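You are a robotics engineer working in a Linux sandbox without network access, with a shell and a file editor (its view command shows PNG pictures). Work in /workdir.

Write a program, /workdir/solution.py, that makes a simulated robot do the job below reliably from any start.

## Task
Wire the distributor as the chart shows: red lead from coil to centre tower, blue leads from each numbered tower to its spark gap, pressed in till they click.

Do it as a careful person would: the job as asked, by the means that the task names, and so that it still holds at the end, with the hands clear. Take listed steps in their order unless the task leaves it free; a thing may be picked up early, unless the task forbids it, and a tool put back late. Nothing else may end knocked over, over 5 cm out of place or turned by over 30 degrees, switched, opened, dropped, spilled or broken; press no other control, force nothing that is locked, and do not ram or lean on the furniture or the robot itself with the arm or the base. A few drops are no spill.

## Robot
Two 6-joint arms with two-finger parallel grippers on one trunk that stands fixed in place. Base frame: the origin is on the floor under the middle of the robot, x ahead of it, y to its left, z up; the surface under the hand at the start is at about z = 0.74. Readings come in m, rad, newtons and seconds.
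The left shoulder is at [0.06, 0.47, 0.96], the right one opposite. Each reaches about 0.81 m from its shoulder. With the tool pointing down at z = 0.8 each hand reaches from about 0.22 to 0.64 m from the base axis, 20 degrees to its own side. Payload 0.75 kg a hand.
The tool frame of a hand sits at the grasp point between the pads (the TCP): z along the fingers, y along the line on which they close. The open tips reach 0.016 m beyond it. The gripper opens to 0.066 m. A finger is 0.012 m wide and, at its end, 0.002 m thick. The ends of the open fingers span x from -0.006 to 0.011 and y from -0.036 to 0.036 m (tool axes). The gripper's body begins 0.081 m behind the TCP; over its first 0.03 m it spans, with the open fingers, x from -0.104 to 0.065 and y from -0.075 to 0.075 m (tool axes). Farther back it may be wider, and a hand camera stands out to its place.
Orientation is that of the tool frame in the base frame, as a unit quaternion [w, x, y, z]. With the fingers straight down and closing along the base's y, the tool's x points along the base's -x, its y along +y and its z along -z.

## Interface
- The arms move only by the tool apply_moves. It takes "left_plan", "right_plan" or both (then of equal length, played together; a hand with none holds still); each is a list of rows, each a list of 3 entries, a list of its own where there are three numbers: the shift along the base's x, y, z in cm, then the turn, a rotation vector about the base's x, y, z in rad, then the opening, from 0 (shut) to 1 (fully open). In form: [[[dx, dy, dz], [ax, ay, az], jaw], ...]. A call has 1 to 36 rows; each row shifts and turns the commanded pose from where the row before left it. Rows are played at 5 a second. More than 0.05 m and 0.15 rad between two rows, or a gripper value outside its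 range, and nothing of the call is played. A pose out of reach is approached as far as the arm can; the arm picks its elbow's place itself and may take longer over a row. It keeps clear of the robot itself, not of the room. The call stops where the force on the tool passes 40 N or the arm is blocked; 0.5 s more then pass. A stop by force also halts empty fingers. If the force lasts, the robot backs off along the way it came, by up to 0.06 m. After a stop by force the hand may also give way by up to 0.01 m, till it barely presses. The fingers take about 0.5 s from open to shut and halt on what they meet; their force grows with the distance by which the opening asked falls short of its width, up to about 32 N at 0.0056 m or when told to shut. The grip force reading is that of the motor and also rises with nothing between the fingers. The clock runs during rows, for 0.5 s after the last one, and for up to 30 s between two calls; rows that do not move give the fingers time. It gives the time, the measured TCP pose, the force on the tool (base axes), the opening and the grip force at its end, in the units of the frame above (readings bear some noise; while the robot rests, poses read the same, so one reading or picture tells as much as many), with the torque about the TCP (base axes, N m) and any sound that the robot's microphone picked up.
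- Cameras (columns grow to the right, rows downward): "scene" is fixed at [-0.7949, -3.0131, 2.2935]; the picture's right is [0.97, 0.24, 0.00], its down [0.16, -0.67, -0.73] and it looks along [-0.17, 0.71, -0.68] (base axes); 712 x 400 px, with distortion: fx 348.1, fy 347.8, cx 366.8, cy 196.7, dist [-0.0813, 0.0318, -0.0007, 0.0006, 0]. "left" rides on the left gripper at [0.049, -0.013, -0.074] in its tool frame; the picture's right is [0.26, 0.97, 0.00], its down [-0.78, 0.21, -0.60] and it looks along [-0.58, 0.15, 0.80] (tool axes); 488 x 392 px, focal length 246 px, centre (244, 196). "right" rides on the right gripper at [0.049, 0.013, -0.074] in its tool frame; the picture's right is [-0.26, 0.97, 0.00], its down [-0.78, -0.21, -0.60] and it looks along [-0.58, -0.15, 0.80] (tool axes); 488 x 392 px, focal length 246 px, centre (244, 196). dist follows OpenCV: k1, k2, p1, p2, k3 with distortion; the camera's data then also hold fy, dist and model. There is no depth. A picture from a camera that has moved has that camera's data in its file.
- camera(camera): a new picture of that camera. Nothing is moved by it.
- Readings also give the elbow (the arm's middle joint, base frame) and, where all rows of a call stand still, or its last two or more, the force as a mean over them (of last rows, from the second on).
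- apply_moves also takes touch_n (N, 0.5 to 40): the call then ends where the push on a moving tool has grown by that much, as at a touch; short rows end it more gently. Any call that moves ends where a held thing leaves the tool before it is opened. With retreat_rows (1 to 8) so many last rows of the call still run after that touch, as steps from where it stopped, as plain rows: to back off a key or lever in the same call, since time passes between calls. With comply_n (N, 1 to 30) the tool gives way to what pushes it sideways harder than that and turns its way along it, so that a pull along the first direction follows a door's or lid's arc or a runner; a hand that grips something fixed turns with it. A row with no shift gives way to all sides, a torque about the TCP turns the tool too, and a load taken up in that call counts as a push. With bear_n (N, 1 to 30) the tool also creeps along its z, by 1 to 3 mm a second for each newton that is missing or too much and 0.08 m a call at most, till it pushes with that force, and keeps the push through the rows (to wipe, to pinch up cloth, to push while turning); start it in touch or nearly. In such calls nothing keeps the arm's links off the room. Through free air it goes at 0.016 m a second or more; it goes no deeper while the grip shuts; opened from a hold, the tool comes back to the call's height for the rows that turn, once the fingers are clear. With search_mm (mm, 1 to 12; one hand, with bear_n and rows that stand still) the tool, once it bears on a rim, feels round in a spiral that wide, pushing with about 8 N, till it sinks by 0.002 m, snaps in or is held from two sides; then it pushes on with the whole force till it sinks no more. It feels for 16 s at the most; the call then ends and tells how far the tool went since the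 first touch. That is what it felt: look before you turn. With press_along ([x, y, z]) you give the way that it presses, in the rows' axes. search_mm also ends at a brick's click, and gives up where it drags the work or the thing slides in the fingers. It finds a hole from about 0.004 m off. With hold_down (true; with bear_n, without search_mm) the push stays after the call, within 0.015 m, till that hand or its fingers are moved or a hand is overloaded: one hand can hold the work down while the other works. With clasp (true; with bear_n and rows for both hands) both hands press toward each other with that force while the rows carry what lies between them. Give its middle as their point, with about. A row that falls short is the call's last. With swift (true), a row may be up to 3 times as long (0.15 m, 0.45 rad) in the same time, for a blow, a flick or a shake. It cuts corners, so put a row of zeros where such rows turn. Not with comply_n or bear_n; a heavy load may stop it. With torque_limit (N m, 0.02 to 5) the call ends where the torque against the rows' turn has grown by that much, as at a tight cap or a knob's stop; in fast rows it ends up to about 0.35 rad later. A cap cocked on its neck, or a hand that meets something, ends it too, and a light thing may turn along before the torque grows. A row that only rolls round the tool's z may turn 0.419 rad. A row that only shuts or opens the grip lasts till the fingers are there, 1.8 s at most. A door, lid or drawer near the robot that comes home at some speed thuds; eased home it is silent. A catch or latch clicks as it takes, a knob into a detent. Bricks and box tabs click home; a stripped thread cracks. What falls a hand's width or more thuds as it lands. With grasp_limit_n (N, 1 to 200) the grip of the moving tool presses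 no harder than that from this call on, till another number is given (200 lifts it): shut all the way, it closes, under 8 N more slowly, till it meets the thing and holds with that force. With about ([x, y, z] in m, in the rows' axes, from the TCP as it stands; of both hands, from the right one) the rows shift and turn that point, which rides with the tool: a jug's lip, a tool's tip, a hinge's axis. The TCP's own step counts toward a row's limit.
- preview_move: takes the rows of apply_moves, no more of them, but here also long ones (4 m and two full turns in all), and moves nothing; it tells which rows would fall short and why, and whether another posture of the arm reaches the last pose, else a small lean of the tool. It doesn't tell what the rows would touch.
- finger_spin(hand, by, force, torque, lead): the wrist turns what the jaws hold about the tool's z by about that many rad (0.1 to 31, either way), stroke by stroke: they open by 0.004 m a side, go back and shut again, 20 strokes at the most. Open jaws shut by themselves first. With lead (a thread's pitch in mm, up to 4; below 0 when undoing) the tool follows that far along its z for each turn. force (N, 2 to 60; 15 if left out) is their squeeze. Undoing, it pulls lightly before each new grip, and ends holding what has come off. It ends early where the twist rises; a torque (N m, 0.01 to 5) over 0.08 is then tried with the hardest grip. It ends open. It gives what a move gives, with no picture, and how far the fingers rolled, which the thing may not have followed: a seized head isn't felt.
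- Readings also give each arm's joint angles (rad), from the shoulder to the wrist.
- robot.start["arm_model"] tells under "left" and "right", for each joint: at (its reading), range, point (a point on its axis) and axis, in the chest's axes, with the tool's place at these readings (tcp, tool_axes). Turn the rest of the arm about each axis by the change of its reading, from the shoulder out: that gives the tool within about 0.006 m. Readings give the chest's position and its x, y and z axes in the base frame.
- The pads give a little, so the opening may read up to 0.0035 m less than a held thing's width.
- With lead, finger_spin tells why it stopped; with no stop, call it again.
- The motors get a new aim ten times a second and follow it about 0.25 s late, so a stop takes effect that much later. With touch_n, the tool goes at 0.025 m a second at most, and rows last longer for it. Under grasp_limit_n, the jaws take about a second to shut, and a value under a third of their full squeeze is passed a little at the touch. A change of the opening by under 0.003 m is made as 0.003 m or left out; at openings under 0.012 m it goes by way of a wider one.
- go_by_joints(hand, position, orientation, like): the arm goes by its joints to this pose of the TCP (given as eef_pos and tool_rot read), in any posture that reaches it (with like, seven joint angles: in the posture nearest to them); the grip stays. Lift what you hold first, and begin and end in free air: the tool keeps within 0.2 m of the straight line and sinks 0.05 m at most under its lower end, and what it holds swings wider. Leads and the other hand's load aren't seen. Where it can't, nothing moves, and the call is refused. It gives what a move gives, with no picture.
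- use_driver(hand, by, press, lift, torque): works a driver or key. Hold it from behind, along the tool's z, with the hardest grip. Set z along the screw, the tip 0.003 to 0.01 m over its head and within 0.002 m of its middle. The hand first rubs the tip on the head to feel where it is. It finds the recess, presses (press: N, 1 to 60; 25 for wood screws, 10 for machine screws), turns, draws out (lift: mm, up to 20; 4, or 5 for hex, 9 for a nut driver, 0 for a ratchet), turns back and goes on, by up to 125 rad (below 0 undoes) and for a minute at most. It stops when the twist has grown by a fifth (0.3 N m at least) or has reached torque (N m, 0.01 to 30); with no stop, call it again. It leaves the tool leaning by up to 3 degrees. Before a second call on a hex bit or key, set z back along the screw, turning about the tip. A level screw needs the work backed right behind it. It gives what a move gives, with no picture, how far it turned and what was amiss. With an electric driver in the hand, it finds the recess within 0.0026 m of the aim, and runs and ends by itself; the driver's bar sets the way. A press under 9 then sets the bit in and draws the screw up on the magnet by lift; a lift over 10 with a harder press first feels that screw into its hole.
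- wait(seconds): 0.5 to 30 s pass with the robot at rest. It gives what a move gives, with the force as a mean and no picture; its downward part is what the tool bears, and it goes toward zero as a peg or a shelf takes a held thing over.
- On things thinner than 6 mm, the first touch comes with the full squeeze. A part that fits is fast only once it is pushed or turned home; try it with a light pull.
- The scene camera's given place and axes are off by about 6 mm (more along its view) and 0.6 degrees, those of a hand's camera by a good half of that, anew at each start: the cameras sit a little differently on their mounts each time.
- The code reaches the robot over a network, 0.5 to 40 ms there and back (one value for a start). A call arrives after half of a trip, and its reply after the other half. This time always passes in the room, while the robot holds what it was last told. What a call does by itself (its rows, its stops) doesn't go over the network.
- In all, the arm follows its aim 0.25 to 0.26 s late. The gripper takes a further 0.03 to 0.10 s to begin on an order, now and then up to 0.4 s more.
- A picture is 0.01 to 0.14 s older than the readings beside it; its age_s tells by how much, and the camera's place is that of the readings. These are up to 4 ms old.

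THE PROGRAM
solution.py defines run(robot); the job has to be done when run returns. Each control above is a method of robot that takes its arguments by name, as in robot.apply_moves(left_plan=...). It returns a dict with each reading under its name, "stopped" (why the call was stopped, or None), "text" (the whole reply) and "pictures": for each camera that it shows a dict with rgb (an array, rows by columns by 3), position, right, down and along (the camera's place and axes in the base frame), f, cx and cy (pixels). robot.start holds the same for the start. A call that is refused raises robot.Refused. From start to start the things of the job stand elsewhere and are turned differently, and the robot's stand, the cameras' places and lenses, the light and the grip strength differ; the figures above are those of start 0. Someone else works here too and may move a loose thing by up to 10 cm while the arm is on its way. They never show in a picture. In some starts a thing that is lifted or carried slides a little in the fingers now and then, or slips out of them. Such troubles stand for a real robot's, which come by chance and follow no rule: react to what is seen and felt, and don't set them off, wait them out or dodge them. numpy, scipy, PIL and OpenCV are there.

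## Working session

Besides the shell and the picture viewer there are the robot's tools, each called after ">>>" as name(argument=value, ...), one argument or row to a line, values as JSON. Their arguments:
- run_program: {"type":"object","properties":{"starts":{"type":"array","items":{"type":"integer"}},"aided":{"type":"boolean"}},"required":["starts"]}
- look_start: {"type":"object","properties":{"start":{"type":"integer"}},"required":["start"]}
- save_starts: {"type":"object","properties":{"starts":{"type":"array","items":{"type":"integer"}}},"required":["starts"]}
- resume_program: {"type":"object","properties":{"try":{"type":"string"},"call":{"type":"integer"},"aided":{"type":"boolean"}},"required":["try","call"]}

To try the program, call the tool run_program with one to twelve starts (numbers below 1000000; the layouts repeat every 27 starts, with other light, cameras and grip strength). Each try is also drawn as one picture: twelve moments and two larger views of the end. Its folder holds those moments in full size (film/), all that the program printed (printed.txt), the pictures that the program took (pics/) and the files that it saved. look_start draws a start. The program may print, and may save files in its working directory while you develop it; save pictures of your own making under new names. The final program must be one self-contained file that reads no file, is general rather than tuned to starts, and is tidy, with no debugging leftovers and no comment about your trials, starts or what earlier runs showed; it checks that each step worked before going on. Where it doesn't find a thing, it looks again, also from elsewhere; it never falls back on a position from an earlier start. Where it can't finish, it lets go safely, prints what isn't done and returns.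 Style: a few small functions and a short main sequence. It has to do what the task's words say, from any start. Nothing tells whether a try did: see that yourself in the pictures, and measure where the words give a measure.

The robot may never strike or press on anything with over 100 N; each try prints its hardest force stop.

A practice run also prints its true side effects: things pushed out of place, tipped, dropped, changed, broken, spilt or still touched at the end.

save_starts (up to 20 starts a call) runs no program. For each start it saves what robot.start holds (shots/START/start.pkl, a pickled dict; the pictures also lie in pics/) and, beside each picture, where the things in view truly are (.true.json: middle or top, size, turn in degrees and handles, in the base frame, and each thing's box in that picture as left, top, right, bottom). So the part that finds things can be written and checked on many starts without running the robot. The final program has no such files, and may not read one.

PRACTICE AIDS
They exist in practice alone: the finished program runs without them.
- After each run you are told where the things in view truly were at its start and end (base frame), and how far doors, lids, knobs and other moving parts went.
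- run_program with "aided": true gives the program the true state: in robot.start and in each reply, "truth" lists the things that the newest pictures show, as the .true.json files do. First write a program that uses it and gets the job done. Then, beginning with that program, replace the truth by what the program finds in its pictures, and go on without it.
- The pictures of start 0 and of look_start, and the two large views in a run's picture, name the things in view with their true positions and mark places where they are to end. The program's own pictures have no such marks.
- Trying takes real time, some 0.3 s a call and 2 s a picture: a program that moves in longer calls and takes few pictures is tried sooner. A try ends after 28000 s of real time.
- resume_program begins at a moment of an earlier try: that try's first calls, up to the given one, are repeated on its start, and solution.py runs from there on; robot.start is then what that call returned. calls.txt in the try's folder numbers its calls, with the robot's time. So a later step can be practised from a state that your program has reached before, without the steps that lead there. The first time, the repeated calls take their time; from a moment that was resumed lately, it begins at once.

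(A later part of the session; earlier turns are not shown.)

```bash
cd /workdir && cat src/h_plug.py src/i_main.py dev/tail.py dev/s.sh
```

```text
# ---------------------------------------------------------------- plugging a boot in

Entry = namedtuple("Entry", "cost socket heading way")


def way_back(point, entry, distance):
    """A point on the way out from a socket: first off the boot, then along the entry's way."""
    return point - 0.02 * level(entry.heading) - distance * level(entry.way) + (0.007 + 0.2 * distance) * EZ


def entries(bench, arm, held, name, headings=None):
    """For each heading of the hand at a socket, how awkward it is and the best way to come and go."""
    widest = 65 if name == "tower 1" else 115      # from farther round, lead 1 would be wound about the red one
    for heading in bench.heading(arm, np.arange(-10, widest + 1, 5)) if headings is None else headings:
        point, axes = upright_pose(held, bench.board.socket(name) - PIN * EZ, heading)
        cost = max(bench.strain(arm, point + z * EZ, axes, 0.022) for z in (0, 0.03)) + 2 * bench.failures(name, heading, 0.2)
        if bench.anchor() is not None:             # the gripper's rail must not get caught in the lead's own arch
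            cost += 6 * ((point - bench.anchor()) @ level(heading) > 0.06) * ramp(abs((point - bench.anchor()) @ axes[:, 1]), 0.077, 0.057)
        ways = [Entry(cost, name, heading, heading + veer) for veer in (0, 0.5, -0.5, 1, -1)]
        yield ways[0] if cost > 20 else min(entry._replace(cost=cost + 0.3 * abs(entry.way - heading) + sum(
            min(bench.strain(arm, way_back(point, entry, distance), axes, 0.024), 12) / 4 for distance in (0.02, 0.045, 0.07, 0.1)))
            for entry in ways)


def onward_costs(bench, arms, name):
    """For each arm and slant of the grip, how awkward a socket is to reach and from which heading."""
    upright, costs = Boot(np.zeros(3), EZ), {}
    for arm in arms:
        for tilt in TILTS:
            entry = min(entries(bench, arm, in_tool(upright, *grip_pose(upright, EX, tilt, 0.01)), name))
            costs[arm, tilt] = entry.cost + ((TILT - tilt) / (8 * DEG)) ** 2 + 2 * (arm is not bench.busy), entry.heading
    return costs


def pin_offset(bench, arm, name, pin_free=False):
    """From the socket's mouth to the pin's tip, and the turn that would set the boot upright."""
    view = bench.close_look(arm)
    boot = measure_held(arm, view, pin_free)
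    if view.agree < 25:
        raise Trouble(f"the {name} can't be made out")
    offset = boot.tip - bench.board.socket(name)
    if offset[2] < -6 * MM and sample(colour_maps(view), view.project(boot.at(0.002))[None, None])[0, 0, 1] > 0.8:
        offset[:2] = 0.012 * unit(view.eye - boot.tip)[:2]    # brass that shows below the mouth is before the post
    note('  off', (offset / MM).round(1), (boot.axis[:2] / DEG).round(1), int(view.agree), boot.agree)
    return offset, np.cross(boot.axis, EZ)


def hover(bench, arm, name):
    """Brings the pin just above the socket's mouth, with the boot upright; gives its height."""
    for attempt in range(7):
        offset, spin = pin_offset(bench, arm, name, True)
        swing = arm.jacobian(arm.held.tip)[:, 1]
        miss = offset - 0.004 * swing / swing[2]
        if attempt == 6 or np.hypot(*miss[:2]) < 1.2 * MM and abs(miss[2]) < 2.5 * MM and (attempt > 1 or np.linalg.norm(spin) < 1.2 * DEG):
            return offset[2]
        if offset[2] < 1 * MM:
            arm.relax()
            arm.shift((0.005 - offset[2]) * EZ, arm.held.tip)
        elif np.linalg.norm(spin) > 1.2 * DEG and attempt < 3:
            arm.lean(spin, arm.held.tip)
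        else:
            arm.shift(-miss * (1 if attempt < 3 else 0.7), arm.held.tip)


def enter(bench, arm, name):
    """Sets the pin lightly on the socket and slides it, by sight, till it has dropped into the hole.

    The camera judges range worst, so the pin also feels along the line of sight.
    """
    for _ in range(3):
        arm.lower(hover(bench, arm, name) + 0.007, arm.held.tip)
        note('lowered')
        for farther in np.array([0, 0, 0, 1.5, -1.5, 3, -3, 0]) * MM:
            offset, spin = pin_offset(bench, arm, name)
            aside = np.hypot(*offset[:2])
            if offset[2] < -1.4 * MM and aside < min(-offset[2] - 0.3 * MM, 3.5 * MM):
                return offset, spin
            if aside > 8 * MM or offset[2] < -5 * MM:
                break
            sight = level(bearing(arm.pose()[1][:, 2]))
            arm.shift(np.r_[-offset[:2], -0.0015 - max(offset[2], 0)] + farther * sight, arm.held.tip)
    raise Trouble(f"the pin did not find the {name}")


def press(arm):
    """Pushes straight down, ever harder and giving way to the sides, till just after the boot has snapped in."""
    start, snaps, forces = arm.q, arm.snaps, []
    with suppress(Trouble):
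        for _ in range(16):
            last = arm.snaps > snaps
            step = arm.jacobian(arm.held.tip).T @ np.r_[0.5 * arm.force[:2], np.clip(arm.force[2] - 34, -4, 0)] / STIFFNESS
            step[3:] += 0.3 * (start - arm.q)[3:]
            arm.command([step / 2] * 2)
            forces.append(f'{arm.force[2]:.0f}/{np.hypot(*arm.force[:2]):.0f}' + '*' * (arm.snaps > snaps))
            if last:
                break
    arm.relax()
    note('  press', *forces)


def grip_higher(arm):
    """Moves the fingers up a boot that stands in its socket, if their tips would land on the post."""
    short = 0.004 - (TIPS - arm.held.at(PIN)) @ arm.held.axis
    if short > 0.002:
        note('higher', short / MM)
        arm.grip(0.021)
        before = arm.pose()[0]
        arm.shift(short * EZ)
        arm.held = Boot(arm.held.tip - (arm.pose()[0] - before)[2] * arm.held.axis, arm.held.axis, arm.held.colour)
        arm.grip(0)


def push_home(bench, arm, name):
    """Enters and presses till the boot has been heard to snap in and is seen to sit deep."""
    snaps, offset = arm.snaps, np.zeros(3)
    for _ in range(4):
        if offset[2] > -6 * MM or np.hypot(*offset[:2]) > 9 * MM:
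            offset, spin = enter(bench, arm, name)
        else:
            grip_higher(arm)
        if np.linalg.norm(spin) > 1.2 * DEG:
            arm.lean(spin, arm.held.tip)
        press(arm)
        offset, spin = pin_offset(bench, arm, name)
        if arm.snaps > snaps and offset[2] < -10 * MM:
            return
    raise Trouble(f"the boot did not snap into the {name}")


def withdraw(bench, arm, entry, distance):
    """Draws the hand back along an entry's way; where a lead has hooked it, it gives way and slips out sideways."""
    (point, axes), gone, side = arm.pose(), 0, 0
    for _ in range(22):
        pose, hooked = bench.nearly(arm, way_back(point, entry, gone), axes), True
        if gone > 0.04 and bench.strain(arm, *pose, arm.opening) > 20:
            return
        with suppress(Trouble):
            arm.go(*pose, 1, 1)
            hooked = np.linalg.norm(arm.force) > 11 and gone > 0
        if hooked:
            note('hooked', gone, arm.force, arm.torque)
            side = side or np.sign(arm.torque[2])
            point, gone = point + 0.025 * side * level(entry.heading + 90 * DEG), max(gone - 0.03, 0.001)
        elif gone < distance:
            gone += 0.022
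        else:
            return
    raise Trouble("a lead has hooked the hand")


def plug(bench, arm, entry):
    """Plugs the held boot into a socket and lets go of it; gives the entry as it was made."""
    name, top = entry.socket, bench.board.socket(entry.socket)
    bench.choice = name, entry.heading
    point, axes = upright_pose(arm.held, top + 0.024 * EZ, entry.heading)
    bench.travel(arm, *bench.nearly(arm, way_back(point, entry, 0.11), axes))
    arm.feel_slack()
    measure_held(arm, bench.close_look(arm))
    entry = min(entries(bench, arm, arm.held, name, entry.heading + np.arange(-3, 4) * 3 * DEG),
                key=lambda other: other.cost + 3 * abs(other.heading - entry.heading))
    note('entry', name, 'cost', entry.cost, 'h', round(entry.heading / DEG), 'w', round(entry.way / DEG))
    if entry.cost > 30:
        raise Trouble(f"the hand can't get at the {name} with the boot as it is held")
    point, axes = upright_pose(arm.held, top + 0.024 * EZ, entry.heading)
    for distance in (0.055, 0):
        arm.go(*bench.nearly(arm, way_back(point, entry, distance), axes), 1, 0.012)
    arm.go(point - 0.015 * EZ, axes, 0.6, 0.005)
    note('  force', arm.force)
    push_home(bench, arm, name)
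    bench.plugged += (name,)
    arm.release(0.024)
    return entry


# ---------------------------------------------------------------- one lead

def choose_boot(bench, arm, lead, boots):
    """The lying boot, and the slant of the grip, that suit this lead best. A steep grip only serves to move a lead."""
    lies = how_they_lie(boots)
    tilts = {0: 9, -20 * DEG: 10, **{tilt: cost for (_, tilt), (cost, _) in onward_costs(bench, [arm], lead.sockets[0]).items()}}
    choices = []
    for boot in boots:
        away, (side, bend, untidy) = (boot.tip[1] - bench.board.origin[1]) * arm.side, lies[boot]
        cost = (3 * (side != lead.side) + 8 * ramp(-side * bend, 3 * DEG, 9 * DEG) + 0.5 * untidy + 6 * boot.clutter
                + 4 * (1 - boot.agree) + 8 * boot.tip[0] + 10 * abs(away) + 4 * bench.failures("boot", boot.tip, 0.025)
                + sum(5 * (np.linalg.norm(boot.tip - tip) < 0.09) for tip in bench.awkward)
                + (-4 if arm is bench.right else 20) * (away < 0.17 and lead.colour == "blue"))
        choices += [(cost + extra, table_grip(boot, tilt), boot, tilt) for tilt, extra in tilts.items()]
    note([(b.colour, b.at(.027)[:2], round(bearing(b.axis) / DEG), b.clutter, int(lies[b].side), round(lies[b].bend / DEG), lies[b].untidy) for b in boots])
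    return bench.easiest(arm, choices, 0.004, 0, 0.028)[2:]


def clear_board(bench, arm, colour):
    """Moves a lead that has fallen on the board to the table."""
    heading, middle = bench.heading(arm, 50), bench.board.world(np.array([-0.03, 0.05 * arm.side, 0.05]))
    boot = find_loose(bench, arm, middle, 0.22, colour, heading)
    if boot:
        take_loose(bench, boot, loose_grip(bench, boot, {(arm, tilt): (0, heading) for tilt in TILTS}))
        arm.go(*bench.nearly(arm, np.r_[arm.pose()[0][:2], 1.02], arm.pose()[1]), 1, 0.03)
        put_down(bench, arm)


def fetch(bench, arm, lead):
    """Takes a lead by one of its boots; what lies in the way is moved first."""
    due = sum(name not in bench.plugged for other in LEADS if other[:2] == lead[:2] for name in other.sockets)
    tidied = bool(bench.failed)
    for x in (0.22, 0.22, 0.36, 0.22, 0.22):
        bench.lying = boots_on_table(bench, arm, x)
        boots = [boot for boot in bench.lying if boot.colour == lead.colour]
        on_top = [other for other in bench.lying for boot in boots if boot.tangled and not tidied
                  and other.colour == "blue" and np.linalg.norm(other.at(0.14) - boot.at(0.027)) < 0.13]
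        if len(boots) < due - 1 and bench.dropped:
            bench.dropped = False
            clear_board(bench, arm, lead.colour)
        elif boots:
            boot, tilt = choose_boot(bench, arm, lead, list(set(on_top)) or boots)
            note('chosen', boot.colour, boot.at(.027), round(tilt / DEG))
            bench.choice, bench.lying = ("boot", boot.tip), [other for other in bench.lying if other is not boot]
            pick_up(bench, arm, boot, tilt, bench.lying)
            if tilt > 0 and not on_top:
                return
            put_down(bench, arm)
            tidied = True
    bench.dropped = True
    raise Trouble(f"no {lead.colour} lead can be taken")


def settled(bench, boot):
    """A hanging boot, raised till it stands on what is under it."""
    lifts = np.arange(0, 0.32, 0.004)
    tips = boot.tip + lifts[:, None] * EZ
    free = (bench.clearances(tips) > 0) & (tips[:, 2] > TABLE)
    return Boot(tips[free.argmax() if free.any() else -1], boot.axis, boot.colour)


def hanging_cost(bench, boot, entry, other):
    """How badly a free boot would hang: against the board, among the cables, or so that the lead must twist."""
    top, rest = bench.board.socket(entry.socket), settled(bench, boot)
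    leg, lift = np.array([rest.at(s) for s in (0.02, 0.04, 0.07, 0.11, 0.15)]), rest.tip[2] - boot.tip[2]
    pinch = ramp(np.linalg.norm((boot.at(0.04) - top)[:2]), 0.04, 0.02)
    twist = wrap(bearing(boot.at(0.054) - top) - bearing(bench.board.socket(other) - top))
    lies_down = ramp(lift, 0.04, 0.07)
    cramped = ramp(bench.room(leg[:3] + 0.04 * lies_down * EZ, 0.004), 0.012 + 0.04 * lies_down, -0.008)
    return (2 * min(lift / 0.04, 1.5) ** 2 + 6 * cramped + (1.2 - 0.6 * lies_down) * twist ** 2 + 10 * pinch
            + 3 * sum(bench.snag(leg - distance * level(entry.way), 0.008) for distance in (0, 0.03, 0.06)))


def plan(bench, arm, lead, free):
    """The first socket and heading after which the free boot is best taken and plugged in, and where it will hang."""
    before, plans = bench.plugged, []
    for first, second in (lead.sockets, lead.sockets[::-1]):
        choices = []
        for entry in entries(bench, arm, arm.held, first):
            boot = carried(free, *upright_pose(arm.held, bench.board.socket(first) - PIN * EZ, entry.heading))
            choices.append((entry.cost + hanging_cost(bench, boot, entry, second) + 3 * ("tower" in first), entry, settled(bench, boot)))
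        bench.plugged = before + (first,)
        onward = onward_costs(bench, bench.arms, second)
        for cost, entry, boot in sorted(choices)[:12]:
            if not plans or cost < min(plans)[0]:
                plans.append((cost + loose_grip(bench, boot, onward, 10).cost, entry, boot))
        bench.plugged = before
    return min(plans)


def first_end(bench, arm, lead):
    bench.use(arm)
    fetch(bench, arm, lead)
    free = free_boot(bench, arm, lead)
    cost, entry, bench.expected = plan(bench, arm, lead, free)
    note('plan', entry.socket, round(entry.heading / DEG), 'cost', cost, (bench.board.local(bench.expected.at(0.027)) / MM).round(), bench.expected.axis.round(2))
    spare = lead in LEADS[2:4]
    if len(bench.failed) < 1 + spare and cost > 12 and cost > plan(bench, arm, lead, usual_free_boot(arm.held, lead))[0] + 9 - 3 * spare:
        put_down(bench, arm, np.sign(free.at(0.15)[1]))
        bench.awkward += [bench.choice[1]] * spare
        raise Trouble("the lead hangs awkwardly from this boot")
    withdraw(bench, arm, plug(bench, arm, entry), 0.05)


def find_free_end(bench, lead, onward):
    """Looks for the free boot of a lead that is half in: where it should hang, and then as far as its cable reaches."""
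    if bench.expected:
        grip, middle = loose_grip(bench, bench.expected, onward), bench.expected.at(0.027)
        heading = bearing(grip.toward + 0.3 * level(onward[grip.arm, TILT][1]))
        yield find_loose(bench, grip.arm, middle, 0.11, lead.colour, heading)
    own = getattr(bench, lead.hand)
    for arm, ahead, aside in ((own, -0.03, 0.08), (own, -0.1, -0.03), (bench.other(own), -0.03, 0.06)):
        middle = np.r_[bench.anchor()[:2] + [ahead, aside * arm.side], TABLE + 0.05]
        yield find_loose(bench, arm, middle, 0.22, lead.colour, bench.heading(arm, 50))


def second_end(bench, lead, name):
    onward = onward_costs(bench, bench.arms, name)
    bench.expected = next(filter(None, find_free_end(bench, lead, onward)), None)
    if bench.expected is None:
        raise Trouble(f"the free boot for the {name} can't be found")
    grip = loose_grip(bench, bench.expected, onward)
    take_loose(bench, bench.expected, grip)
    withdraw(bench, grip.arm, plug(bench, grip.arm, min(entries(bench, grip.arm, grip.arm.held, name))), 0.15)


def put_back(bench, arm):
    """Takes a boot that is still held back to where it hung, or lays its lead on the table."""
    point, axes = arm.pose()
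    if not arm.has_boot():
        bench.dropped = True
    elif np.linalg.norm(point - arm.taken_at[0]) > 0.015:
        arm.go(*bench.nearly(arm, point + 0.035 * EZ, axes), 0.5, 1)
        put_down(bench, arm) if bench.anchor() is None else bench.travel(arm, *arm.taken_at)


def back_out(bench, arm):
    """After a mishap: puts back what is held, frees the hand and parks both arms."""
    bench.failed.append(bench.choice)
    bench.choice = None, None
    with suppress(Trouble):
        arm.relax()
        if arm.held is not None:
            put_back(bench, arm)
    for veer in (0, 0.8, -0.8):
        with suppress(Trouble):
            arm.release(max(arm.opening, 0.026))
            axes = arm.pose()[1]
            heading = bearing(axes[:, 2] - axes[:, 0])
            if bench.room(*arm.balls(*arm.pose(), arm.opening)) < 0.06:
                arm.go(*bench.nearly(arm, arm.pose()[0] - 0.015 * axes[:, 2], axes), 0.7, 1)
            if bench.snag(*arm.balls(*arm.pose(), arm.opening)) > 0:
                withdraw(bench, arm, Entry(0, None, heading, heading - veer * arm.side), 0.08)
            bench.park(arm)
            return bench.park(bench.other(arm))


def wire(bench, lead):
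    """Plugs in both ends of a lead, starting again from what is found after each mishap."""
    bench.lead, bench.failed, bench.expected = lead, [], None
    while not set(lead.sockets) <= set(bench.plugged) and len(bench.failed) < TRIES:
        try:
            if bench.anchor() is None:
                mark(bench, lead)
                first_end(bench, getattr(bench, lead.hand), lead)
            mark(bench, lead)
            second_end(bench, lead, *set(lead.sockets) - set(bench.plugged))
            bench.park(bench.busy)
        except Trouble as trouble:
            oops(trouble)
            back_out(bench, bench.busy)


def inspect(bench, arm):
    """Looks the board over, and strikes off the sockets whose boot has come out again."""
    bench.use(arm)
    blackness = []
    for degrees in (35, 75):
        if bench.plugged and bench.aim_at(arm, bench.board.world(np.array([-0.01, 0, 0.16])), bench.heading(arm, degrees), 40 * DEG, 0.36):
            view = bench.close_look(arm)
            spots = np.array([[boot.at(s) for s in np.arange(0.018, 0.042, 0.002)] for boot in bench.seated()])
            blackness.append(sample(colour_maps(view), view.project(spots))[..., 0].mean(axis=1))
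    note('inspect', np.array(blackness).round(1).tolist())
    if blackness:
        bench.plugged = tuple(name for name, black in zip(bench.plugged, np.max(blackness, axis=0)) if black > 0.3)
    bench.park(arm)


def run(robot):
    bench = Bench(robot)
    try:
        bench.survey()
        for _ in range(2):
            if len(bench.plugged) < len(SOCKETS):
                for lead in LEADS:
                    wire(bench, lead)
                for arm in bench.arms:
                    inspect(bench, arm)
    except Trouble as trouble:
        print(f"Stopped: {trouble}")
    empty = [name for name in SOCKETS if name not in bench.plugged]
    print(f"Not wired: {', '.join(empty)}" if empty else "All five leads are in.")

# ---- development only
import pickle, sys, traceback
np.set_printoptions(precision=3, suppress=True, linewidth=220, floatmode='maxprec')
LOG = []; CALLS = [0]; TRUTH = [None]; VIEWS = []
def fmt(x):
    if isinstance(x, np.ndarray): return str(x.round(1 if np.abs(x).max() > 1.5 else 3))
    if isinstance(x, (float, np.floating)): return f'{x:.2f}'
    if isinstance(x, (list, tuple)): return '(' + ' '.join(map(fmt, x)) + ')'
    return str(x)
OUT = open('notes.txt', 'w')
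def note(*a):
    OUT.write(f'c{CALLS[0]} p{len(LOG) - 1} ' + ' '.join(map(fmt, a)) + '\n'); OUT.flush()
class Spy:
    def __init__(s, robot): s.robot = robot; s.start = robot.start; s.Refused = robot.Refused
    def __getattr__(s, k):
        def f(**kw):
            CALLS[0] += 1; r = getattr(s.robot, k)(**kw); TRUTH[0] = r.get('truth')
            extra = [l[:150] for l in r['text'].split('\n') if not l.startswith(('left_', 'right_', 'chest', 'time', 'stops so far')) and 'joints allow' not in l and l != 'heard: snap']
            if k == 'camera': s.last = r['pictures'][kw['camera']]
            elif extra or r['stopped']: note('!!', extra)
            return r
        return f
_look = Arm.look
def look(self):
    if len(LOG) > 300: raise RuntimeError('budget')
    v = _look(self); rgb = self.robot.last['rgb']
    LOG.append(dict(jpg=cv2.imencode('.jpg', rgb, [1, 97])[1], arm=self.name, tag=sys._getframe(1).f_code.co_name + '/' + sys._getframe(2).f_code.co_name, eye0=v.eye, axes0=v.axes, f=v.f,
                    reading=self.reading, errors=self.errors, mount=self.mount, truth=TRUTH[0], call=CALLS[0], width=self.width, fits=[], view=v.__dict__,
                    board=None if BENCH[0].board is None else (*BENCH[0].board.origin[:2], BENCH[0].board.yaw)))
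    v.log = LOG[-1]
    for old in LOG[:-6]:
        if 'view' in old: d = old.pop('view'); old.update(eye=d['eye'], axes=d['axes'])
    return v
Arm.look = look
_fitted = Boot.fitted
def fitted(self, views, *a, **k):
    b = _fitted(self, views, *a, **k); views[0].log['fits'].append((b.tip, b.axis, b.agree)); return b
Boot.fitted = fitted
BENCH = [None]
_init = Bench.__init__
def init(self, robot): BENCH[0] = self; _init(self, robot)
Bench.__init__ = init
STATES = {}
TRIES = 4
def mark(bench, lead):
    arm = getattr(bench, lead.hand); note('=====', LEADS.index(lead), len(bench.plugged), arm.reply['time'])
    keep = lambda o, skip: {k: v for k, v in o.__dict__.items() if k not in skip}; e = bench.expected
    STATES[CALLS[0]] = dict(lead=LEADS.index(lead), board=(*bench.board.origin[:2], bench.board.yaw), plugged=bench.plugged, expected=e and (e.tip, e.axis, e.colour),
        lying=[(b.tip, b.axis, b.colour) for b in bench.lying], arms={n: pickle.loads(pickle.dumps(keep(getattr(bench, n), ('robot', 'reply', 'held')))) for n in ('left', 'right')})
    pickle.dump(STATES, open('states.pkl', 'wb'))
def oops(trouble):
    tb = traceback.extract_tb(sys.exc_info()[2]); note('OOPS', str(trouble)[:60], '/'.join(f.name for f in tb[1:]))
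    bench = BENCH[0]; arm = bench.busy; other = bench.left if arm is bench.right else bench.right
    if np.linalg.norm(other.pose()[0] - bench.park_pose(other)[0]) < .05 and np.linalg.norm(arm.pose()[0] - bench.board.origin) < .3:
        with suppress(Trouble):
            bench.aim_at(other, bench.board.world(np.array([-.02, 0, .15])), bench.heading(other, 65), 45 * DEG, .45); observe(other); bench.travel(other, *bench.park_pose(other), 2)
def observe(arm): arm.look(); note('observed')
def resumed(robot):
    import base64
    st = pickle.loads(base64.b64decode(RESUME)); bench = Bench(robot); bench.board = Board(*st['board']); bench.plugged = st['plugged']; bench.lying = [Boot(*b) for b in st['lying']]
    bench.expected = st['expected'] and Boot(*st['expected'])
    for n, d in st['arms'].items(): getattr(bench, n).__dict__.update(d)
    bench.busy = getattr(bench, LEADS[st['lead']].hand)
    for lead in LEADS[st['lead']:st['lead'] + COUNT]: wire(bench, lead)
    print(bench.plugged)
_run = resumed if 'RESUME' in globals() else run
def run(robot):
    try: _run(Spy(robot))
    except Exception: note('EXC', repr(sys.exc_info()[1])[:150], [f.name for f in traceback.extract_tb(sys.exc_info()[2])][2:], traceback.extract_tb(sys.exc_info()[2])[-1].lineno); print(repr(sys.exc_info()[1])[:150])
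    for old in LOG:
        if 'view' in old: d = old.pop('view'); old.update(eye=d['eye'], axes=d['axes'])
    pickle.dump(LOG, open('log.pkl', 'wb'))
#!/bin/bash
# s.sh RUN start... : one line per step
r=$1; shift; L=${@:-$(ls /workdir/runs | grep ^$r | sed 's/.*start//' | sort -n)}
for s in $L; do echo "## $s"; grep -E "${P:-free|plan|take|OOPS|hooked|EXC}" /workdir/runs/${r}_start$s/notes.txt | sed 's/  */ /g; s/\[ /[/g; s/ \]/]/g; s/\. / /g; s/\.\]/]/g; s/\b0\.\([0-9]\)/.\1/g; s/second_end/2nd/; s/first_end/1st/; s/did not get through its move (stopped in/stop/; s/ True//; s/ cost / $/; s/^c[0-9]* //' | cut -c1-${W:-130} | head -${N:-60}; done
```

```bash
cd /workdir && sed -n 36,95p src/g_grip.py
```

```text
    return carry_pose(held, tip, EZ, level(heading))


def refind(view, boot, spread, belief, least=0.45, others=()):
    """Finds a boot again near where it is expected, without taking one of the others for it."""
    sight = unit(boot.at(0.027) - view.eye)
    across = unit(np.cross(boot.axis, sight))
    count = int(spread / 0.002)
    middles = grid(boot.at(0.027), (across * 0.002, count), (np.cross(sight, across) * 0.002, count), (sight * 0.008, 1))
    guesses = best_boots(view, middles, fan(boot.axis, sight, 5 * DEG, 3 + count // 4), 0.08, 3)
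    guesses = [Boot(guess.tip, guess.axis, boot.colour) for guess in guesses] + [boot]
    fits = [guess.fitted([view], belief) for guess in guesses]
    fits = [fit for fit in fits if fit.agree >= least and not any(fit.overlaps(other, view.eye) for other in others)]
    if not fits:
        raise Trouble("the boot is not where it was expected")
    return max(fits, key=lambda fit: fit.agree - np.linalg.norm(fit.at(0.027) - boot.at(0.027)) * 5)


def measure_held(arm, view, pin_free=True):
    """Where the boot sits in the fingers now. A pull on the cable can pivot it there, which only a free pin shows."""
    if not arm.has_boot():
        raise Trouble("there is no boot between the fingers")
    point, axes = arm.seen_pose(view)
    last, fits = carried(arm.held, point, axes), []
    for swing in np.array([0, -15, 15, -30, 30] if pin_free else [0]) * DEG:
        before = last.moved(np.r_[0, 0, 0, swing * axes[:, 1]])

        def belief(boot):
            return np.r_[(boot.at(GRIP_AT) - point) @ axes[:, 1] / 0.003, (boot.at(0.027) - before.at(0.027)) / 0.003,
                         (boot.axis - before.axis) @ axes / ([0.1, 0.03, 0.1] if swing else 0.03)]

        with suppress(Trouble):
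            fits.append(refind(view, before, 0.012, belief, least=0.25))
    if not fits:
        raise Trouble("the boot in the fingers can't be made out")
    boot = max(fits, key=lambda fit: fit.agree - 0.4 * np.linalg.norm(fit.axis - last.axis))
    if np.linalg.norm(boot.axis - last.axis) > .09: note('pivot', round(np.arcsin(-boot.axis @ axes[:, 2]) / DEG), boot.agree, fits[0].agree)
    arm.held = in_tool(boot, point, axes)
    return boot


def shut_on(arm, boot, pose):
    """Shuts the fingers on a boot that lies between them, and checks the grip."""
    arm.grip(0)
    arm.held, arm.taken_at = in_tool(boot, *pose), arm.pose()
    arm.held.tip[1] = 0
    measure_held(arm, arm.look())
    grip = arm.held.at(GRIP_AT)
    note('held', (grip / MM).round(1), arm.held.axis, arm.width / MM)
    if grip[2] > 0.0175 or abs((grip - 0.01 * EZ) @ arm.held.axis) > 0.007:
        raise Trouble("the boot sits badly in the fingers")


# ---------------------------------------------------------------- boots that lie on the table

def lying(boot):
    return [boot.axis[2] / 0.08, (boot.at(0.027)[2] - TABLE - 0.008) / 0.006]


def clutter(view, boot):
```

```bash
cd /workdir && dev/s.sh 028 17 7 18
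```

```text
## 17
p18 free [-3 -43 -31] [-.05 -.19 .98]
p18 plan coil -24 $1.81 [28 80 127] [-.12 -.15 .98]
p24 take l [31 76 123] [-.1 -.18 .98] $5.21 h -37 -.02 38 28
p47 free [8 59 -82] [-0 .21 .98]
p47 plan gap 1 -39 $7.18 [-19 68 42] [.13 .16 .98]
p54 take l [-35 80 39] [.15 .12 .98] $4.87 h -66 .06 30 28
p75 free [-3 69 -90] [-.08 .16 .98]
p75 plan tower 2 61 $12.46 [-37 69 65] [-.18 .01 .98]
p82 take r [-61 11 104] [-.09 .15 .98] $1.59 h 94 -.15 38 28
p85 OOPS there is no room for the fingers at the loose boot 2nd/take_loose
p88 take r [-43 17 75] [-.2 -.06 .98] $6.19 h 119 -.05 38 28
p91 OOPS the right arm stop row 6 2nd/take_loose/go/move/follow/command
p94 take r [-43 17 74] [-.2 -.06 .98] $12.06 h 119 -.05 38 28
p97 OOPS the right arm stop row 6 2nd/take_loose/go/move/follow/command
p100 take r [-43 17 74] [-.2 -.06 .98] $16.69 h 119 -.05 38 28
p103 OOPS the right arm stop row 6 2nd/take_loose/go/move/follow/command
p113 free [-7 -62 -83] [-.05 -.23 .97]
p113 plan gap 3 86 $2.50 [-2 -90 41] [.23 -.06 .97]
p120 take r [-4 -93 40] [.21 -.03 .98] $.66 h 95 .05 38 28
p144 free [-8 -82 -134] [-.04 -.16 .99]
p144 plan gap 4 91 $6.94 [19 -139 42] [.16 -.03 .99]
p151 take r [9 -165 29] [.12 .16 .98] $1.85 h 96 -.14 38 28
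p180 OOPS the free boot for the gap 2 can't be found 2nd
p195 OOPS the free boot for the gap 2 can't be found 2nd
p210 OOPS the free boot for the gap 2 can't be found 2nd
p225 OOPS the free boot for the gap 2 can't be found 2nd
## 7
p21 free [6 51 -118] [-.13 -.37 .92]
p21 plan coil -69 $9.72 [98 129 40] [-.39 -.01 .92]
p29 take l [100 141 39] [-.39 -.08 .92] $1.95 h -88 -.07 38 28
p53 free [36 53 -68] [-.01 .17 .99]
p53 plan gap 1 -24 $7.91 [-9 61 44] [.06 .16 .99]
p61 take l [-47 86 38] [.11 .15 .98] $6.65 h -60 .08 30 28
p67 OOPS the tower 1 can't be made out 2nd/plug/push_home/enter/hover/pin_offset
p68 OOPS the left arm did not get through its move (fell short) 2nd/find_free_end/find_loose/locate/views/aim_at/travel/follow/com
p68 OOPS the left arm did not get through its move (fell short) 2nd/find_free_end/find_loose/locate/views/aim_at/travel/follow/com
p68 OOPS the left arm did not get through its move (fell short) 2nd/find_free_end/find_loose/locate/views/aim_at/travel/follow/com
p80 free [92 63 -89] [-.08 .23 .97]
p80 plan gap 2 76 $9.98 [-101 81 43] [-.25 -.02 .97]
p95 take r [-127 -9 26] [-.21 .1 .97] $12.55 h 83 -.07 38 28
p95 OOPS the left arm did not get through its move (fell short) 2nd/take_loose/use/travel/follow/command
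p110 take l [-43 82 40] [.07 .16 .98] $2.08 h -67 .12 30 28
p148 free [4 -72 -85] [-.03 -.22 .98]
p148 plan gap 3 76 $3.25 [6 -93 43] [.2 -.08 .98]
p155 take r [-4 -93 41] [.17 -.06 .98] $.79 h 83 .04 38 28
p180 free [-2 -64 -80] [-.04 -.21 .98]
p180 plan gap 4 116 $3.78 [-5 -106 44] [.21 .06 .98]
p188 take r [-6 -113 41] [.18 .11 .98] $2.08 h 102 -.07 30 28
p216 OOPS the free boot for the tower 1 can't be found 2nd
p228 take l [-128 -23 28] [-.24 -.05 .97] $35.62 h -55 .10 38 28
p228 OOPS the left arm did not get through its move (fell short) 2nd/take_loose/travel/go/move/follow/command
p231 take l [-128 -23 27] [-.25 -.04 .97] $44.93 h -55 .11 38 28
p232 OOPS the left arm did not get through its move (fell short) 2nd/take_loose/travel/follow/command
p235 take l [-127 -23 28] [-.25 -.05 .97] $49.00 h -55 .11 38 28
p235 OOPS the left arm did not get through its move (fell short) 2nd/take_loose/travel/go/move/follow/command
## 18
p18 free [-1 -40 -35] [-.03 -.19 .98]
p18 plan coil -30 $2.59 [27 84 123] [-.12 -.15 .98]
p30 take l [25 78 127] [-.01 -.14 .99] $1.15 h -31 -.06 38 28
p48 free [-9 69 -80] [-.06 .24 .97]
p48 plan gap 1 -40 $6.70 [-26 87 44] [.1 .23 .97]
p55 take l [-30 79 40] [.17 .11 .98] $4.44 h -31 -.09 30 28
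p78 free [-0 68 -84] [-.01 .3 .95]
p78 plan tower 2 70 $10.19 [-40 60 71] [-.28 .09 .95]
p105 OOPS the free boot for the gap 2 can't be found 2nd
p120 OOPS the free boot for the gap 2 can't be found 2nd
p135 OOPS the free boot for the gap 2 can't be found 2nd
p150 OOPS the free boot for the gap 2 can't be found 2nd
p159 free [23 -60 -75] [-0 -.16 .99]
p159 plan gap 3 35 $3.00 [-10 -114 41] [.09 -.13 .99]
p166 take r [-66 -160 65] [.22 .11 .97] $.88 h 85 -.13 38 28
p196 free unseen
p196 plan gap 4 115 $3.52 [-6 -104 42] [.18 .08 .98]
p225 take r [-143 -100 19] [.83 .49 .28] $5.03 h -15 -.92 30 28
p229 OOPS there is no boot between the fingers 2nd/take_loose/shut_on/measure_held
p243 take r [-180 -156 5] [.92 .4 0] $39.59 h 114 -.74 22 28
p246 OOPS something is in the right hand's way 2nd/take_loose/go
p249 take r [-179 -155 10] [.92 .39 .05] $21.07 h 110 -.72 22 28
p252 OOPS something is in the right hand's way 2nd/take_loose/go
p255 take l [-176 -154 9] [.83 .56 -.09] $63.96 h -64 -.83 22 28
p257 OOPS the left arm did not get through its move (fell short) 2nd/take_loose/travel/go/move/follow/command
p258 hooked 0 [.4 .7 4.8] [.43 -.97 .7]
p258 hooked .02 [-2.1 2.5 1.2] [-.04 -.07 .04]
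p258 hooked .02 [7.1 -16.3 -3.9] [.8 .5 -1.9]
p277 OOPS the free boot for the gap 2 can't be found 2nd
p292 OOPS the free boot for the gap 2 can't be found 2nd
p300 EXC RuntimeError('budget') (wire 2nd find_free_end find_loose locate views close_look look) 1639
```

```bash
cd /workdir && grep -E " p(7[5-9]|8[0-9]|9[0-4]) " runs/028_start17/notes.txt | cut -c1-220; cat dev/w.py; python dev/w.py 4 0.8 028_17:80,81,82,83,84,85,86,87,88,89,91,92
```

```text
c293 p75 free [ -3.  69. -90.] [-0.08  0.16  0.98]
c293 p75 plan tower 2 61 cost 12.46 [-37.  69.  65.] [-0.18  0.01  0.98]
c296 p75   slack [2. 7. 9. 2. 2. 2.] [ 2. 21.  7.  2.  4. -9.]
c297 p76 entry tower 2 cost 1.08 h 70 w 70
c300 p76   force [-3.1 -4.1  0.2]
c301 p77   off [-2.5  3.7  7.7] [0.7 0.7] 154 0.70
c303 p78   off [ 0.9 -0.   4.5] [0.4 0.2] 166 0.66
c304 p78 lowered
c305 p79   off [-0.4 -0.6 -4. ] [1.1 0.5] 166 0.67
c313 p79   press 8/1 10/1 14/3 18/1 19/4 20/7* 25/3*
c314 p80   off [ -0.5  -0.7 -14.3] [1.1 1.2] 149 0.67
c319 p80 ===== 2 5 582.40
c322 p81 seen ((1.33 0.76) (1.18 0.59)) pairs ()
c324 p82 seen ((1.18 0.49) (0.63 0.41)) pairs (2.16 2.01 -0.29)
c324 p82 take r [-61.  11. 104.] [-0.09  0.15  0.98] cost 1.59 h 94 -0.15 38 28
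c324 p82   way 2 -3.53
c327 p83 refound [-48.   0.  89.] [-0.24 -0.07  0.97] 0.64
c329 p84 refound [-45.   0.  82.] [-0.23 -0.12  0.97] 0.74
c331 p85 refound [-44.   6.  78.] [-0.22 -0.1   0.97] 0.78
c331 p85 OOPS there is no room for the fingers at the loose boot second_end/take_loose
c333 p86 observed
c341 p86 ===== 2 5 635.10
c343 p87 seen ((1.88 0.85) (0.86 0.44) (0.63 0.43) (0.78 0.41)) pairs ()
c345 p88 seen ((1.63 0.92)) pairs (3.43 -2.46 -7.87)
c345 p88 take r [-43.  17.  75.] [-0.2  -0.06  0.98] cost 6.19 h 119 -0.05 38 28
c347 p89 refound [-44.  18.  74.] [-0.21 -0.03  0.98] 0.87
c349 p90 refound [-44.  18.  74.] [-0.21 -0.03  0.98] 0.85
c351 p91 refound [-44.  18.  74.] [-0.22 -0.03  0.98] 0.81
c352 p91 !! (stopped in row 6 (right hand): the force on the tool passed its limit at 40 N (the readings are from after the stop); the commanded pose is now the me)
c352 p91 OOPS the right arm did not get through its move (stopped in row 6 second_end/take_loose/go/move/follow/command
c354 p92 observed
c367 p92 ===== 2 5 682.20
c369 p93 seen ((2.00 0.88) (0.65 0.53) (0.83 0.37)) pairs ()
c371 p94 seen ((1.73 0.90) (0.65 0.51) (0.73 0.32)) pairs (3.70 -1.27 -2.43)
c371 p94 take r [-43.  17.  74.] [-0.2  -0.06  0.98] cost 12.06 h 119 -0.05 38 28
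# usage: w.py cols scale RUN:idx,idx RUN:idx ...
from v import *
ims=[]; k=float(sys.argv[2])
for a in sys.argv[3:]:
    run,ids=a.split(':'); log=pickle.load(open(f"/workdir/runs/{run.split('_')[0]}_start{run.split('_')[1]}/log.pkl",'rb'))
    for i in map(int,ids.split(',')):
        l=log[i]; v=view(l); im=canvas(v,max(k,1),f"{run.split('_')[1]}:{i}{l['arm'][0]} {l['tag'][:22]}")
        for tip,axis,ag in l['fits']:
            if ag>.4 or len(l['fits'])<3: dots(im,v,Boot(tip,axis).edges(v.eye)[0],(255,255,0))
        ims.append(im)
mont(ims,'/workdir/pics/a.png',int(sys.argv[1]),min(k,1))
```

View /workdir/pics/a.png

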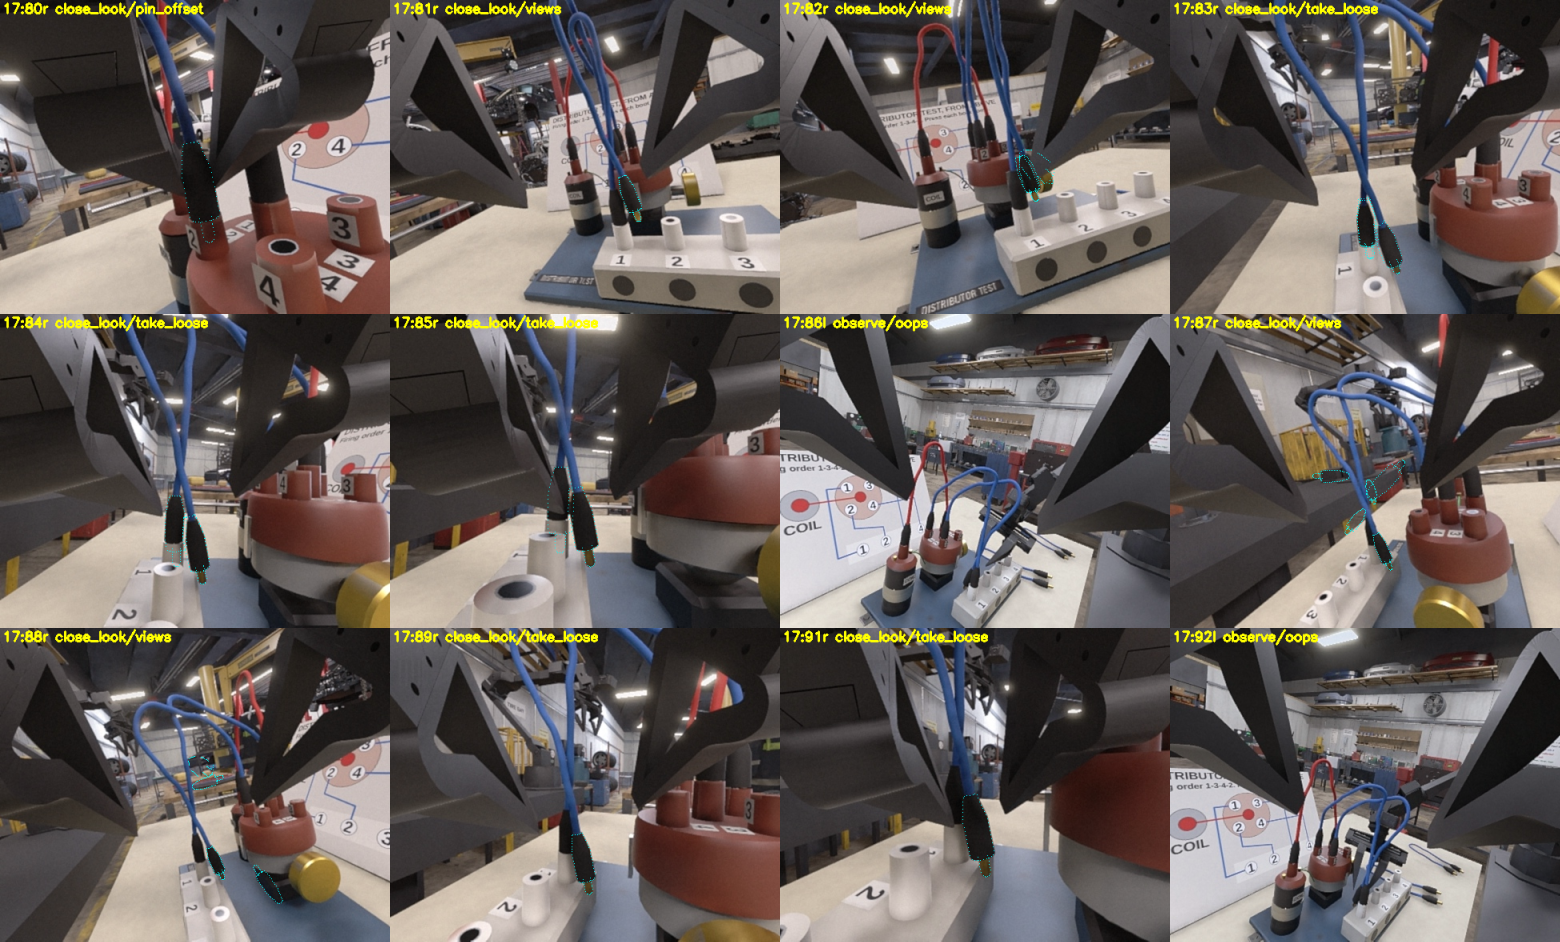

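```bash
cd /workdir && for d in runs/0[12]*; do f=$d/notes.txt; [ -f $f ] || continue; awk -v d=$(basename $d) '/=====/{on=($4==2)} on && /plan|take|OOPS|hooked|entry/{ $1=""; s=s" |"$0 } END{ if(s) print d, s}' $f | sed 's/  */ /g; s/\[ /[/g; s/\. / /g; s/\.\]/]/g; s/ \[-*[01]\.[^]]*\]//g; s/_start/_/; s/cost /$/g; s/tower /T/g; s/gap /G/g; s/entry/e/g' | cut -c1-250; done | tail -50
```

```text
022_11 | p86 take 114.68 -0.15 30.00 -0.14 | p87 take 114.17 -0.10 38.00 6.42
022_17 | p92 take -16.85 0.17 38.00 1.91 | p93 take -5.60 0.21 38.00 2.70 | p96 OOPS the right arm did not get through its move (stopped in row 9 (right hand): the force on the tool passed its li second_end/plug/travel/follow/command | p97 take 61.52
022_4 | p75 take 78.10 -0.07 38.00 14.83 | p76 take 84.16 -0.13 38.00 8.02
022_5 | p76 take 90.50 -0.17 38.00 6.87 | p77 take 90.47 -0.17 38.00 7.62
024_12 | p109 plan T2 41 $28.08 [-33 76 56] | p109 OOPS the lead hangs awkwardly from this boot first_end | p117 plan G2 76 $20.01 [-21 -22 39] | p118 e G2 $0.00 h 76 w 76 | p128 take [-18 -27 40] $9.12 h 106 -0.25 38 | p133 e T2 $0.85 h 86 w 86
024_17 | p82 plan G2 -8 $5.24 [-21 -18 88] | p83 e G2 $0.00 h -8 w -8 | p94 take [-63 -1 77] $11.78 h 89 -0.23 30 | p98 OOPS the right arm did not get through its move (stopped in row 4 second_end/plug/travel/follow/command | p104 take [-63 -3 77] $1
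025_12 | p77 plan T2 36 $9.38 [-24 83 55] | p78 e T2 $1.92 h 36 w 36 | p85 take l [-16 75 103] $2.29 h -18 0.22 38 28 | p90 e G2 $0.14 h -34 w -34
025_17 | p71 plan G2 -8 $10.68 [-73 -16 108] | p72 e G2 $0.00 h -8 w -8 | p78 take l [-65 -2 77] $16.19 h -1 -0.10 38 22 | p81 OOPS something is in the left hand's way second_end/take_loose/go | p84 take l [-64 -3 77] $16.20 h -19 0.00 22 28 | p89 e 
026_0 | p102 plan T2 70 $11.60 [-33 54 85] | p103 e T2 $1.17 h 70 w 70 | p111 take r [-25 33 111] $2.53 h 85 0.17 38 28 | p116 e G2 $0.07 h 90 w 90
026_13 | p77 plan T2 85 $11.26 [-33 20 71] | p78 e T2 $1.24 h 76 w 76 | p87 take r [-35 22 67] $4.64 h 107 -0.06 38 28 | p90 OOPS the right arm did not get through its move (stopped in row 4 second_end/take_loose/go/move/follow/command | p93 take r [
026_17 | p70 plan T2 67 $11.07 [-38 52 72] | p71 e T2 $1.04 h 70 w 70 | p83 take r [-45 14 82] $3.12 h 119 -0.08 38 28 | p85 OOPS the right arm did not get through its move (stopped in row 3 second_end/take_loose/travel/go/move/follow/command | p88 t
026_19 | p68 plan T2 65 $7.65 [-13 87 58] | p69 e T2 $1.67 h 65 w 65 | p77 take r [-19 91 78] $0.20 h -6 0.19 38 28 | p82 e G2 $0.00 h -10 w -10
026_2 | p77 plan G2 5 $9.98 [-121 32 30] | p78 OOPS the boot is not where it was expected first_end/plug/measure_held/refind | p89 plan T2 70 $9.76 [-21 101 78] | p90 e T2 $1.58 h 70 w 99 | p106 take r [-30 23 91] $2.87 h 88 -0.16 30 28 | p109 OOPS t
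026_3 | p101 plan T2 66 $10.52 [-40 65 65] | p102 e T2 $1.24 h 69 w 69 | p116 take r [-52 13 83] $2.49 h 119 -0.08 38 28 | p119 OOPS the right arm did not get through its move (stopped in row 7 second_end/take_loose/go/move/follow/command | p122 take
026_6 | p120 plan G2 45 $9.06 [-40 -22 184] | p121 e G2 $0.16 h 45 w 45 | p133 OOPS no loose boot can be made out second_end/find_loose/locate | p139 take l [-36 56 249] $5.58 h 0 -0.13 30 28 | p143 OOPS there is no boot between the fingers second_en
026_7 | p87 plan T2 60 $10.10 [-32 64 70] | p88 e T2 $1.16 h 66 w 95 | p95 take l [-35 46 96] $4.37 h -90 0.01 38 28 | p100 e G2 $0.20 h 10 w 10
028_1 | p92 plan T2 106 $8.02 [-30 8 62] | p93 e T2 $0.88 h 106 w 106 | p98 take r [-33 6 76] $0.99 h 114 0.07 38 28 | p101 OOPS something is in the right hand's way second_end/take_loose/go | p104 take r [-33 6 76] $5.89 h 114 0.07 38 28 | p109 e G2
028_10 | p134 plan G2 80 $12.78 [-131 -12 28] | p135 e G2 $0.06 h 80 w 80 | p162 take l [-128 -40 28] $22.48 h -54 -0.04 38 28 | p167 e T2 $1.40 h -52 w -52
028_13 | p89 plan T2 85 $7.94 [-22 -3 58] | p90 e T2 $1.15 h 76 w 76 | p97 take r [-34 21 66] $5.96 h 107 -0.07 38 28 | p100 OOPS the right arm did not get through its move (stopped in row 5 second_end/take_loose/go/move/follow/command | p103 take r 
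028_14 | p76 plan T2 40 $12.66 [-23 81 63] | p77 e T2 $3.93 h 43 w 43 | p91 take l [-17 77 96] $3.13 h -25 0.20 38 28 | p96 e G2 $0.22 h 10 w 10
028_16 | p81 plan T2 65 $10.81 [-38 66 65] | p82 e T2 $1.75 h 65 w 122 | p88 take r [-59 11 103] $1.22 h 101 -0.12 38 28 | p93 e G2 $0.05 h 90 w 90 | p98 OOPS the boot in the fingers can't be made out second_end/plug/push_home/pin_offset/measure_held
028_17 | p75 plan T2 61 $12.46 [-37 69 65] | p76 e T2 $1.08 h 70 w 70 | p82 take r [-61 11 104] $1.59 h 94 -0.15 38 28 | p85 OOPS there is no room for the fingers at the loose boot second_end/take_loose | p88 take r [-43 17 75] $6.19 h 119 -0.05 38 2
028_18 | p78 plan T2 70 $10.19 [-40 60 71] | p79 e T2 $1.11 h 73 w 73 | p105 OOPS the free boot for the G2 can't be found second_end | p120 OOPS the free boot for the G2 can't be found second_end | p135 OOPS the free boot for the G2 can't be found se
028_3 | p78 plan T2 66 $12.01 [-44 60 64] | p79 e T2 $1.05 h 69 w 69 | p108 take l [-37 27 58] $17.26 h -95 -0.09 38 22 | p113 e G2 $0.27 h 1 w 1
028_6 | p73 plan G2 0 $14.24 [-35 -81 78] | p74 e G2 $0.32 h 0 w 0 | p84 take l [-125 -67 98] $5.68 h 14 -0.76 30 28 | p89 e T2 $1.10 h -60 w -60
028_7 | p80 plan G2 76 $9.98 [-101 81 43] | p81 e G2 $0.04 h 79 w 79 | p95 take r [-127 -9 26] $12.55 h 83 -0.07 38 28 | p95 OOPS the left arm did not get through its move (fell short) second_end/take_loose/use/travel/follow/command | p110 take l [-4
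028_8 | p76 plan G2 75 $13.29 [-125 -21 28] | p77 e G2 $0.18 h 75 w 75 | p90 take l [-123 0 29] $5.03 h 30 0.12 38 28 | p95 e T2 $1.94 h -52 w -52
028_9 | p87 plan T2 65 $11.47 [-36 64 68] | p88 e T2 $1.59 h 65 w 122 | p107 take r [-51 -75 112] $0.99 h 74 -0.52 38 28 | p112 e G2 $0.06 h 90 w 90
```

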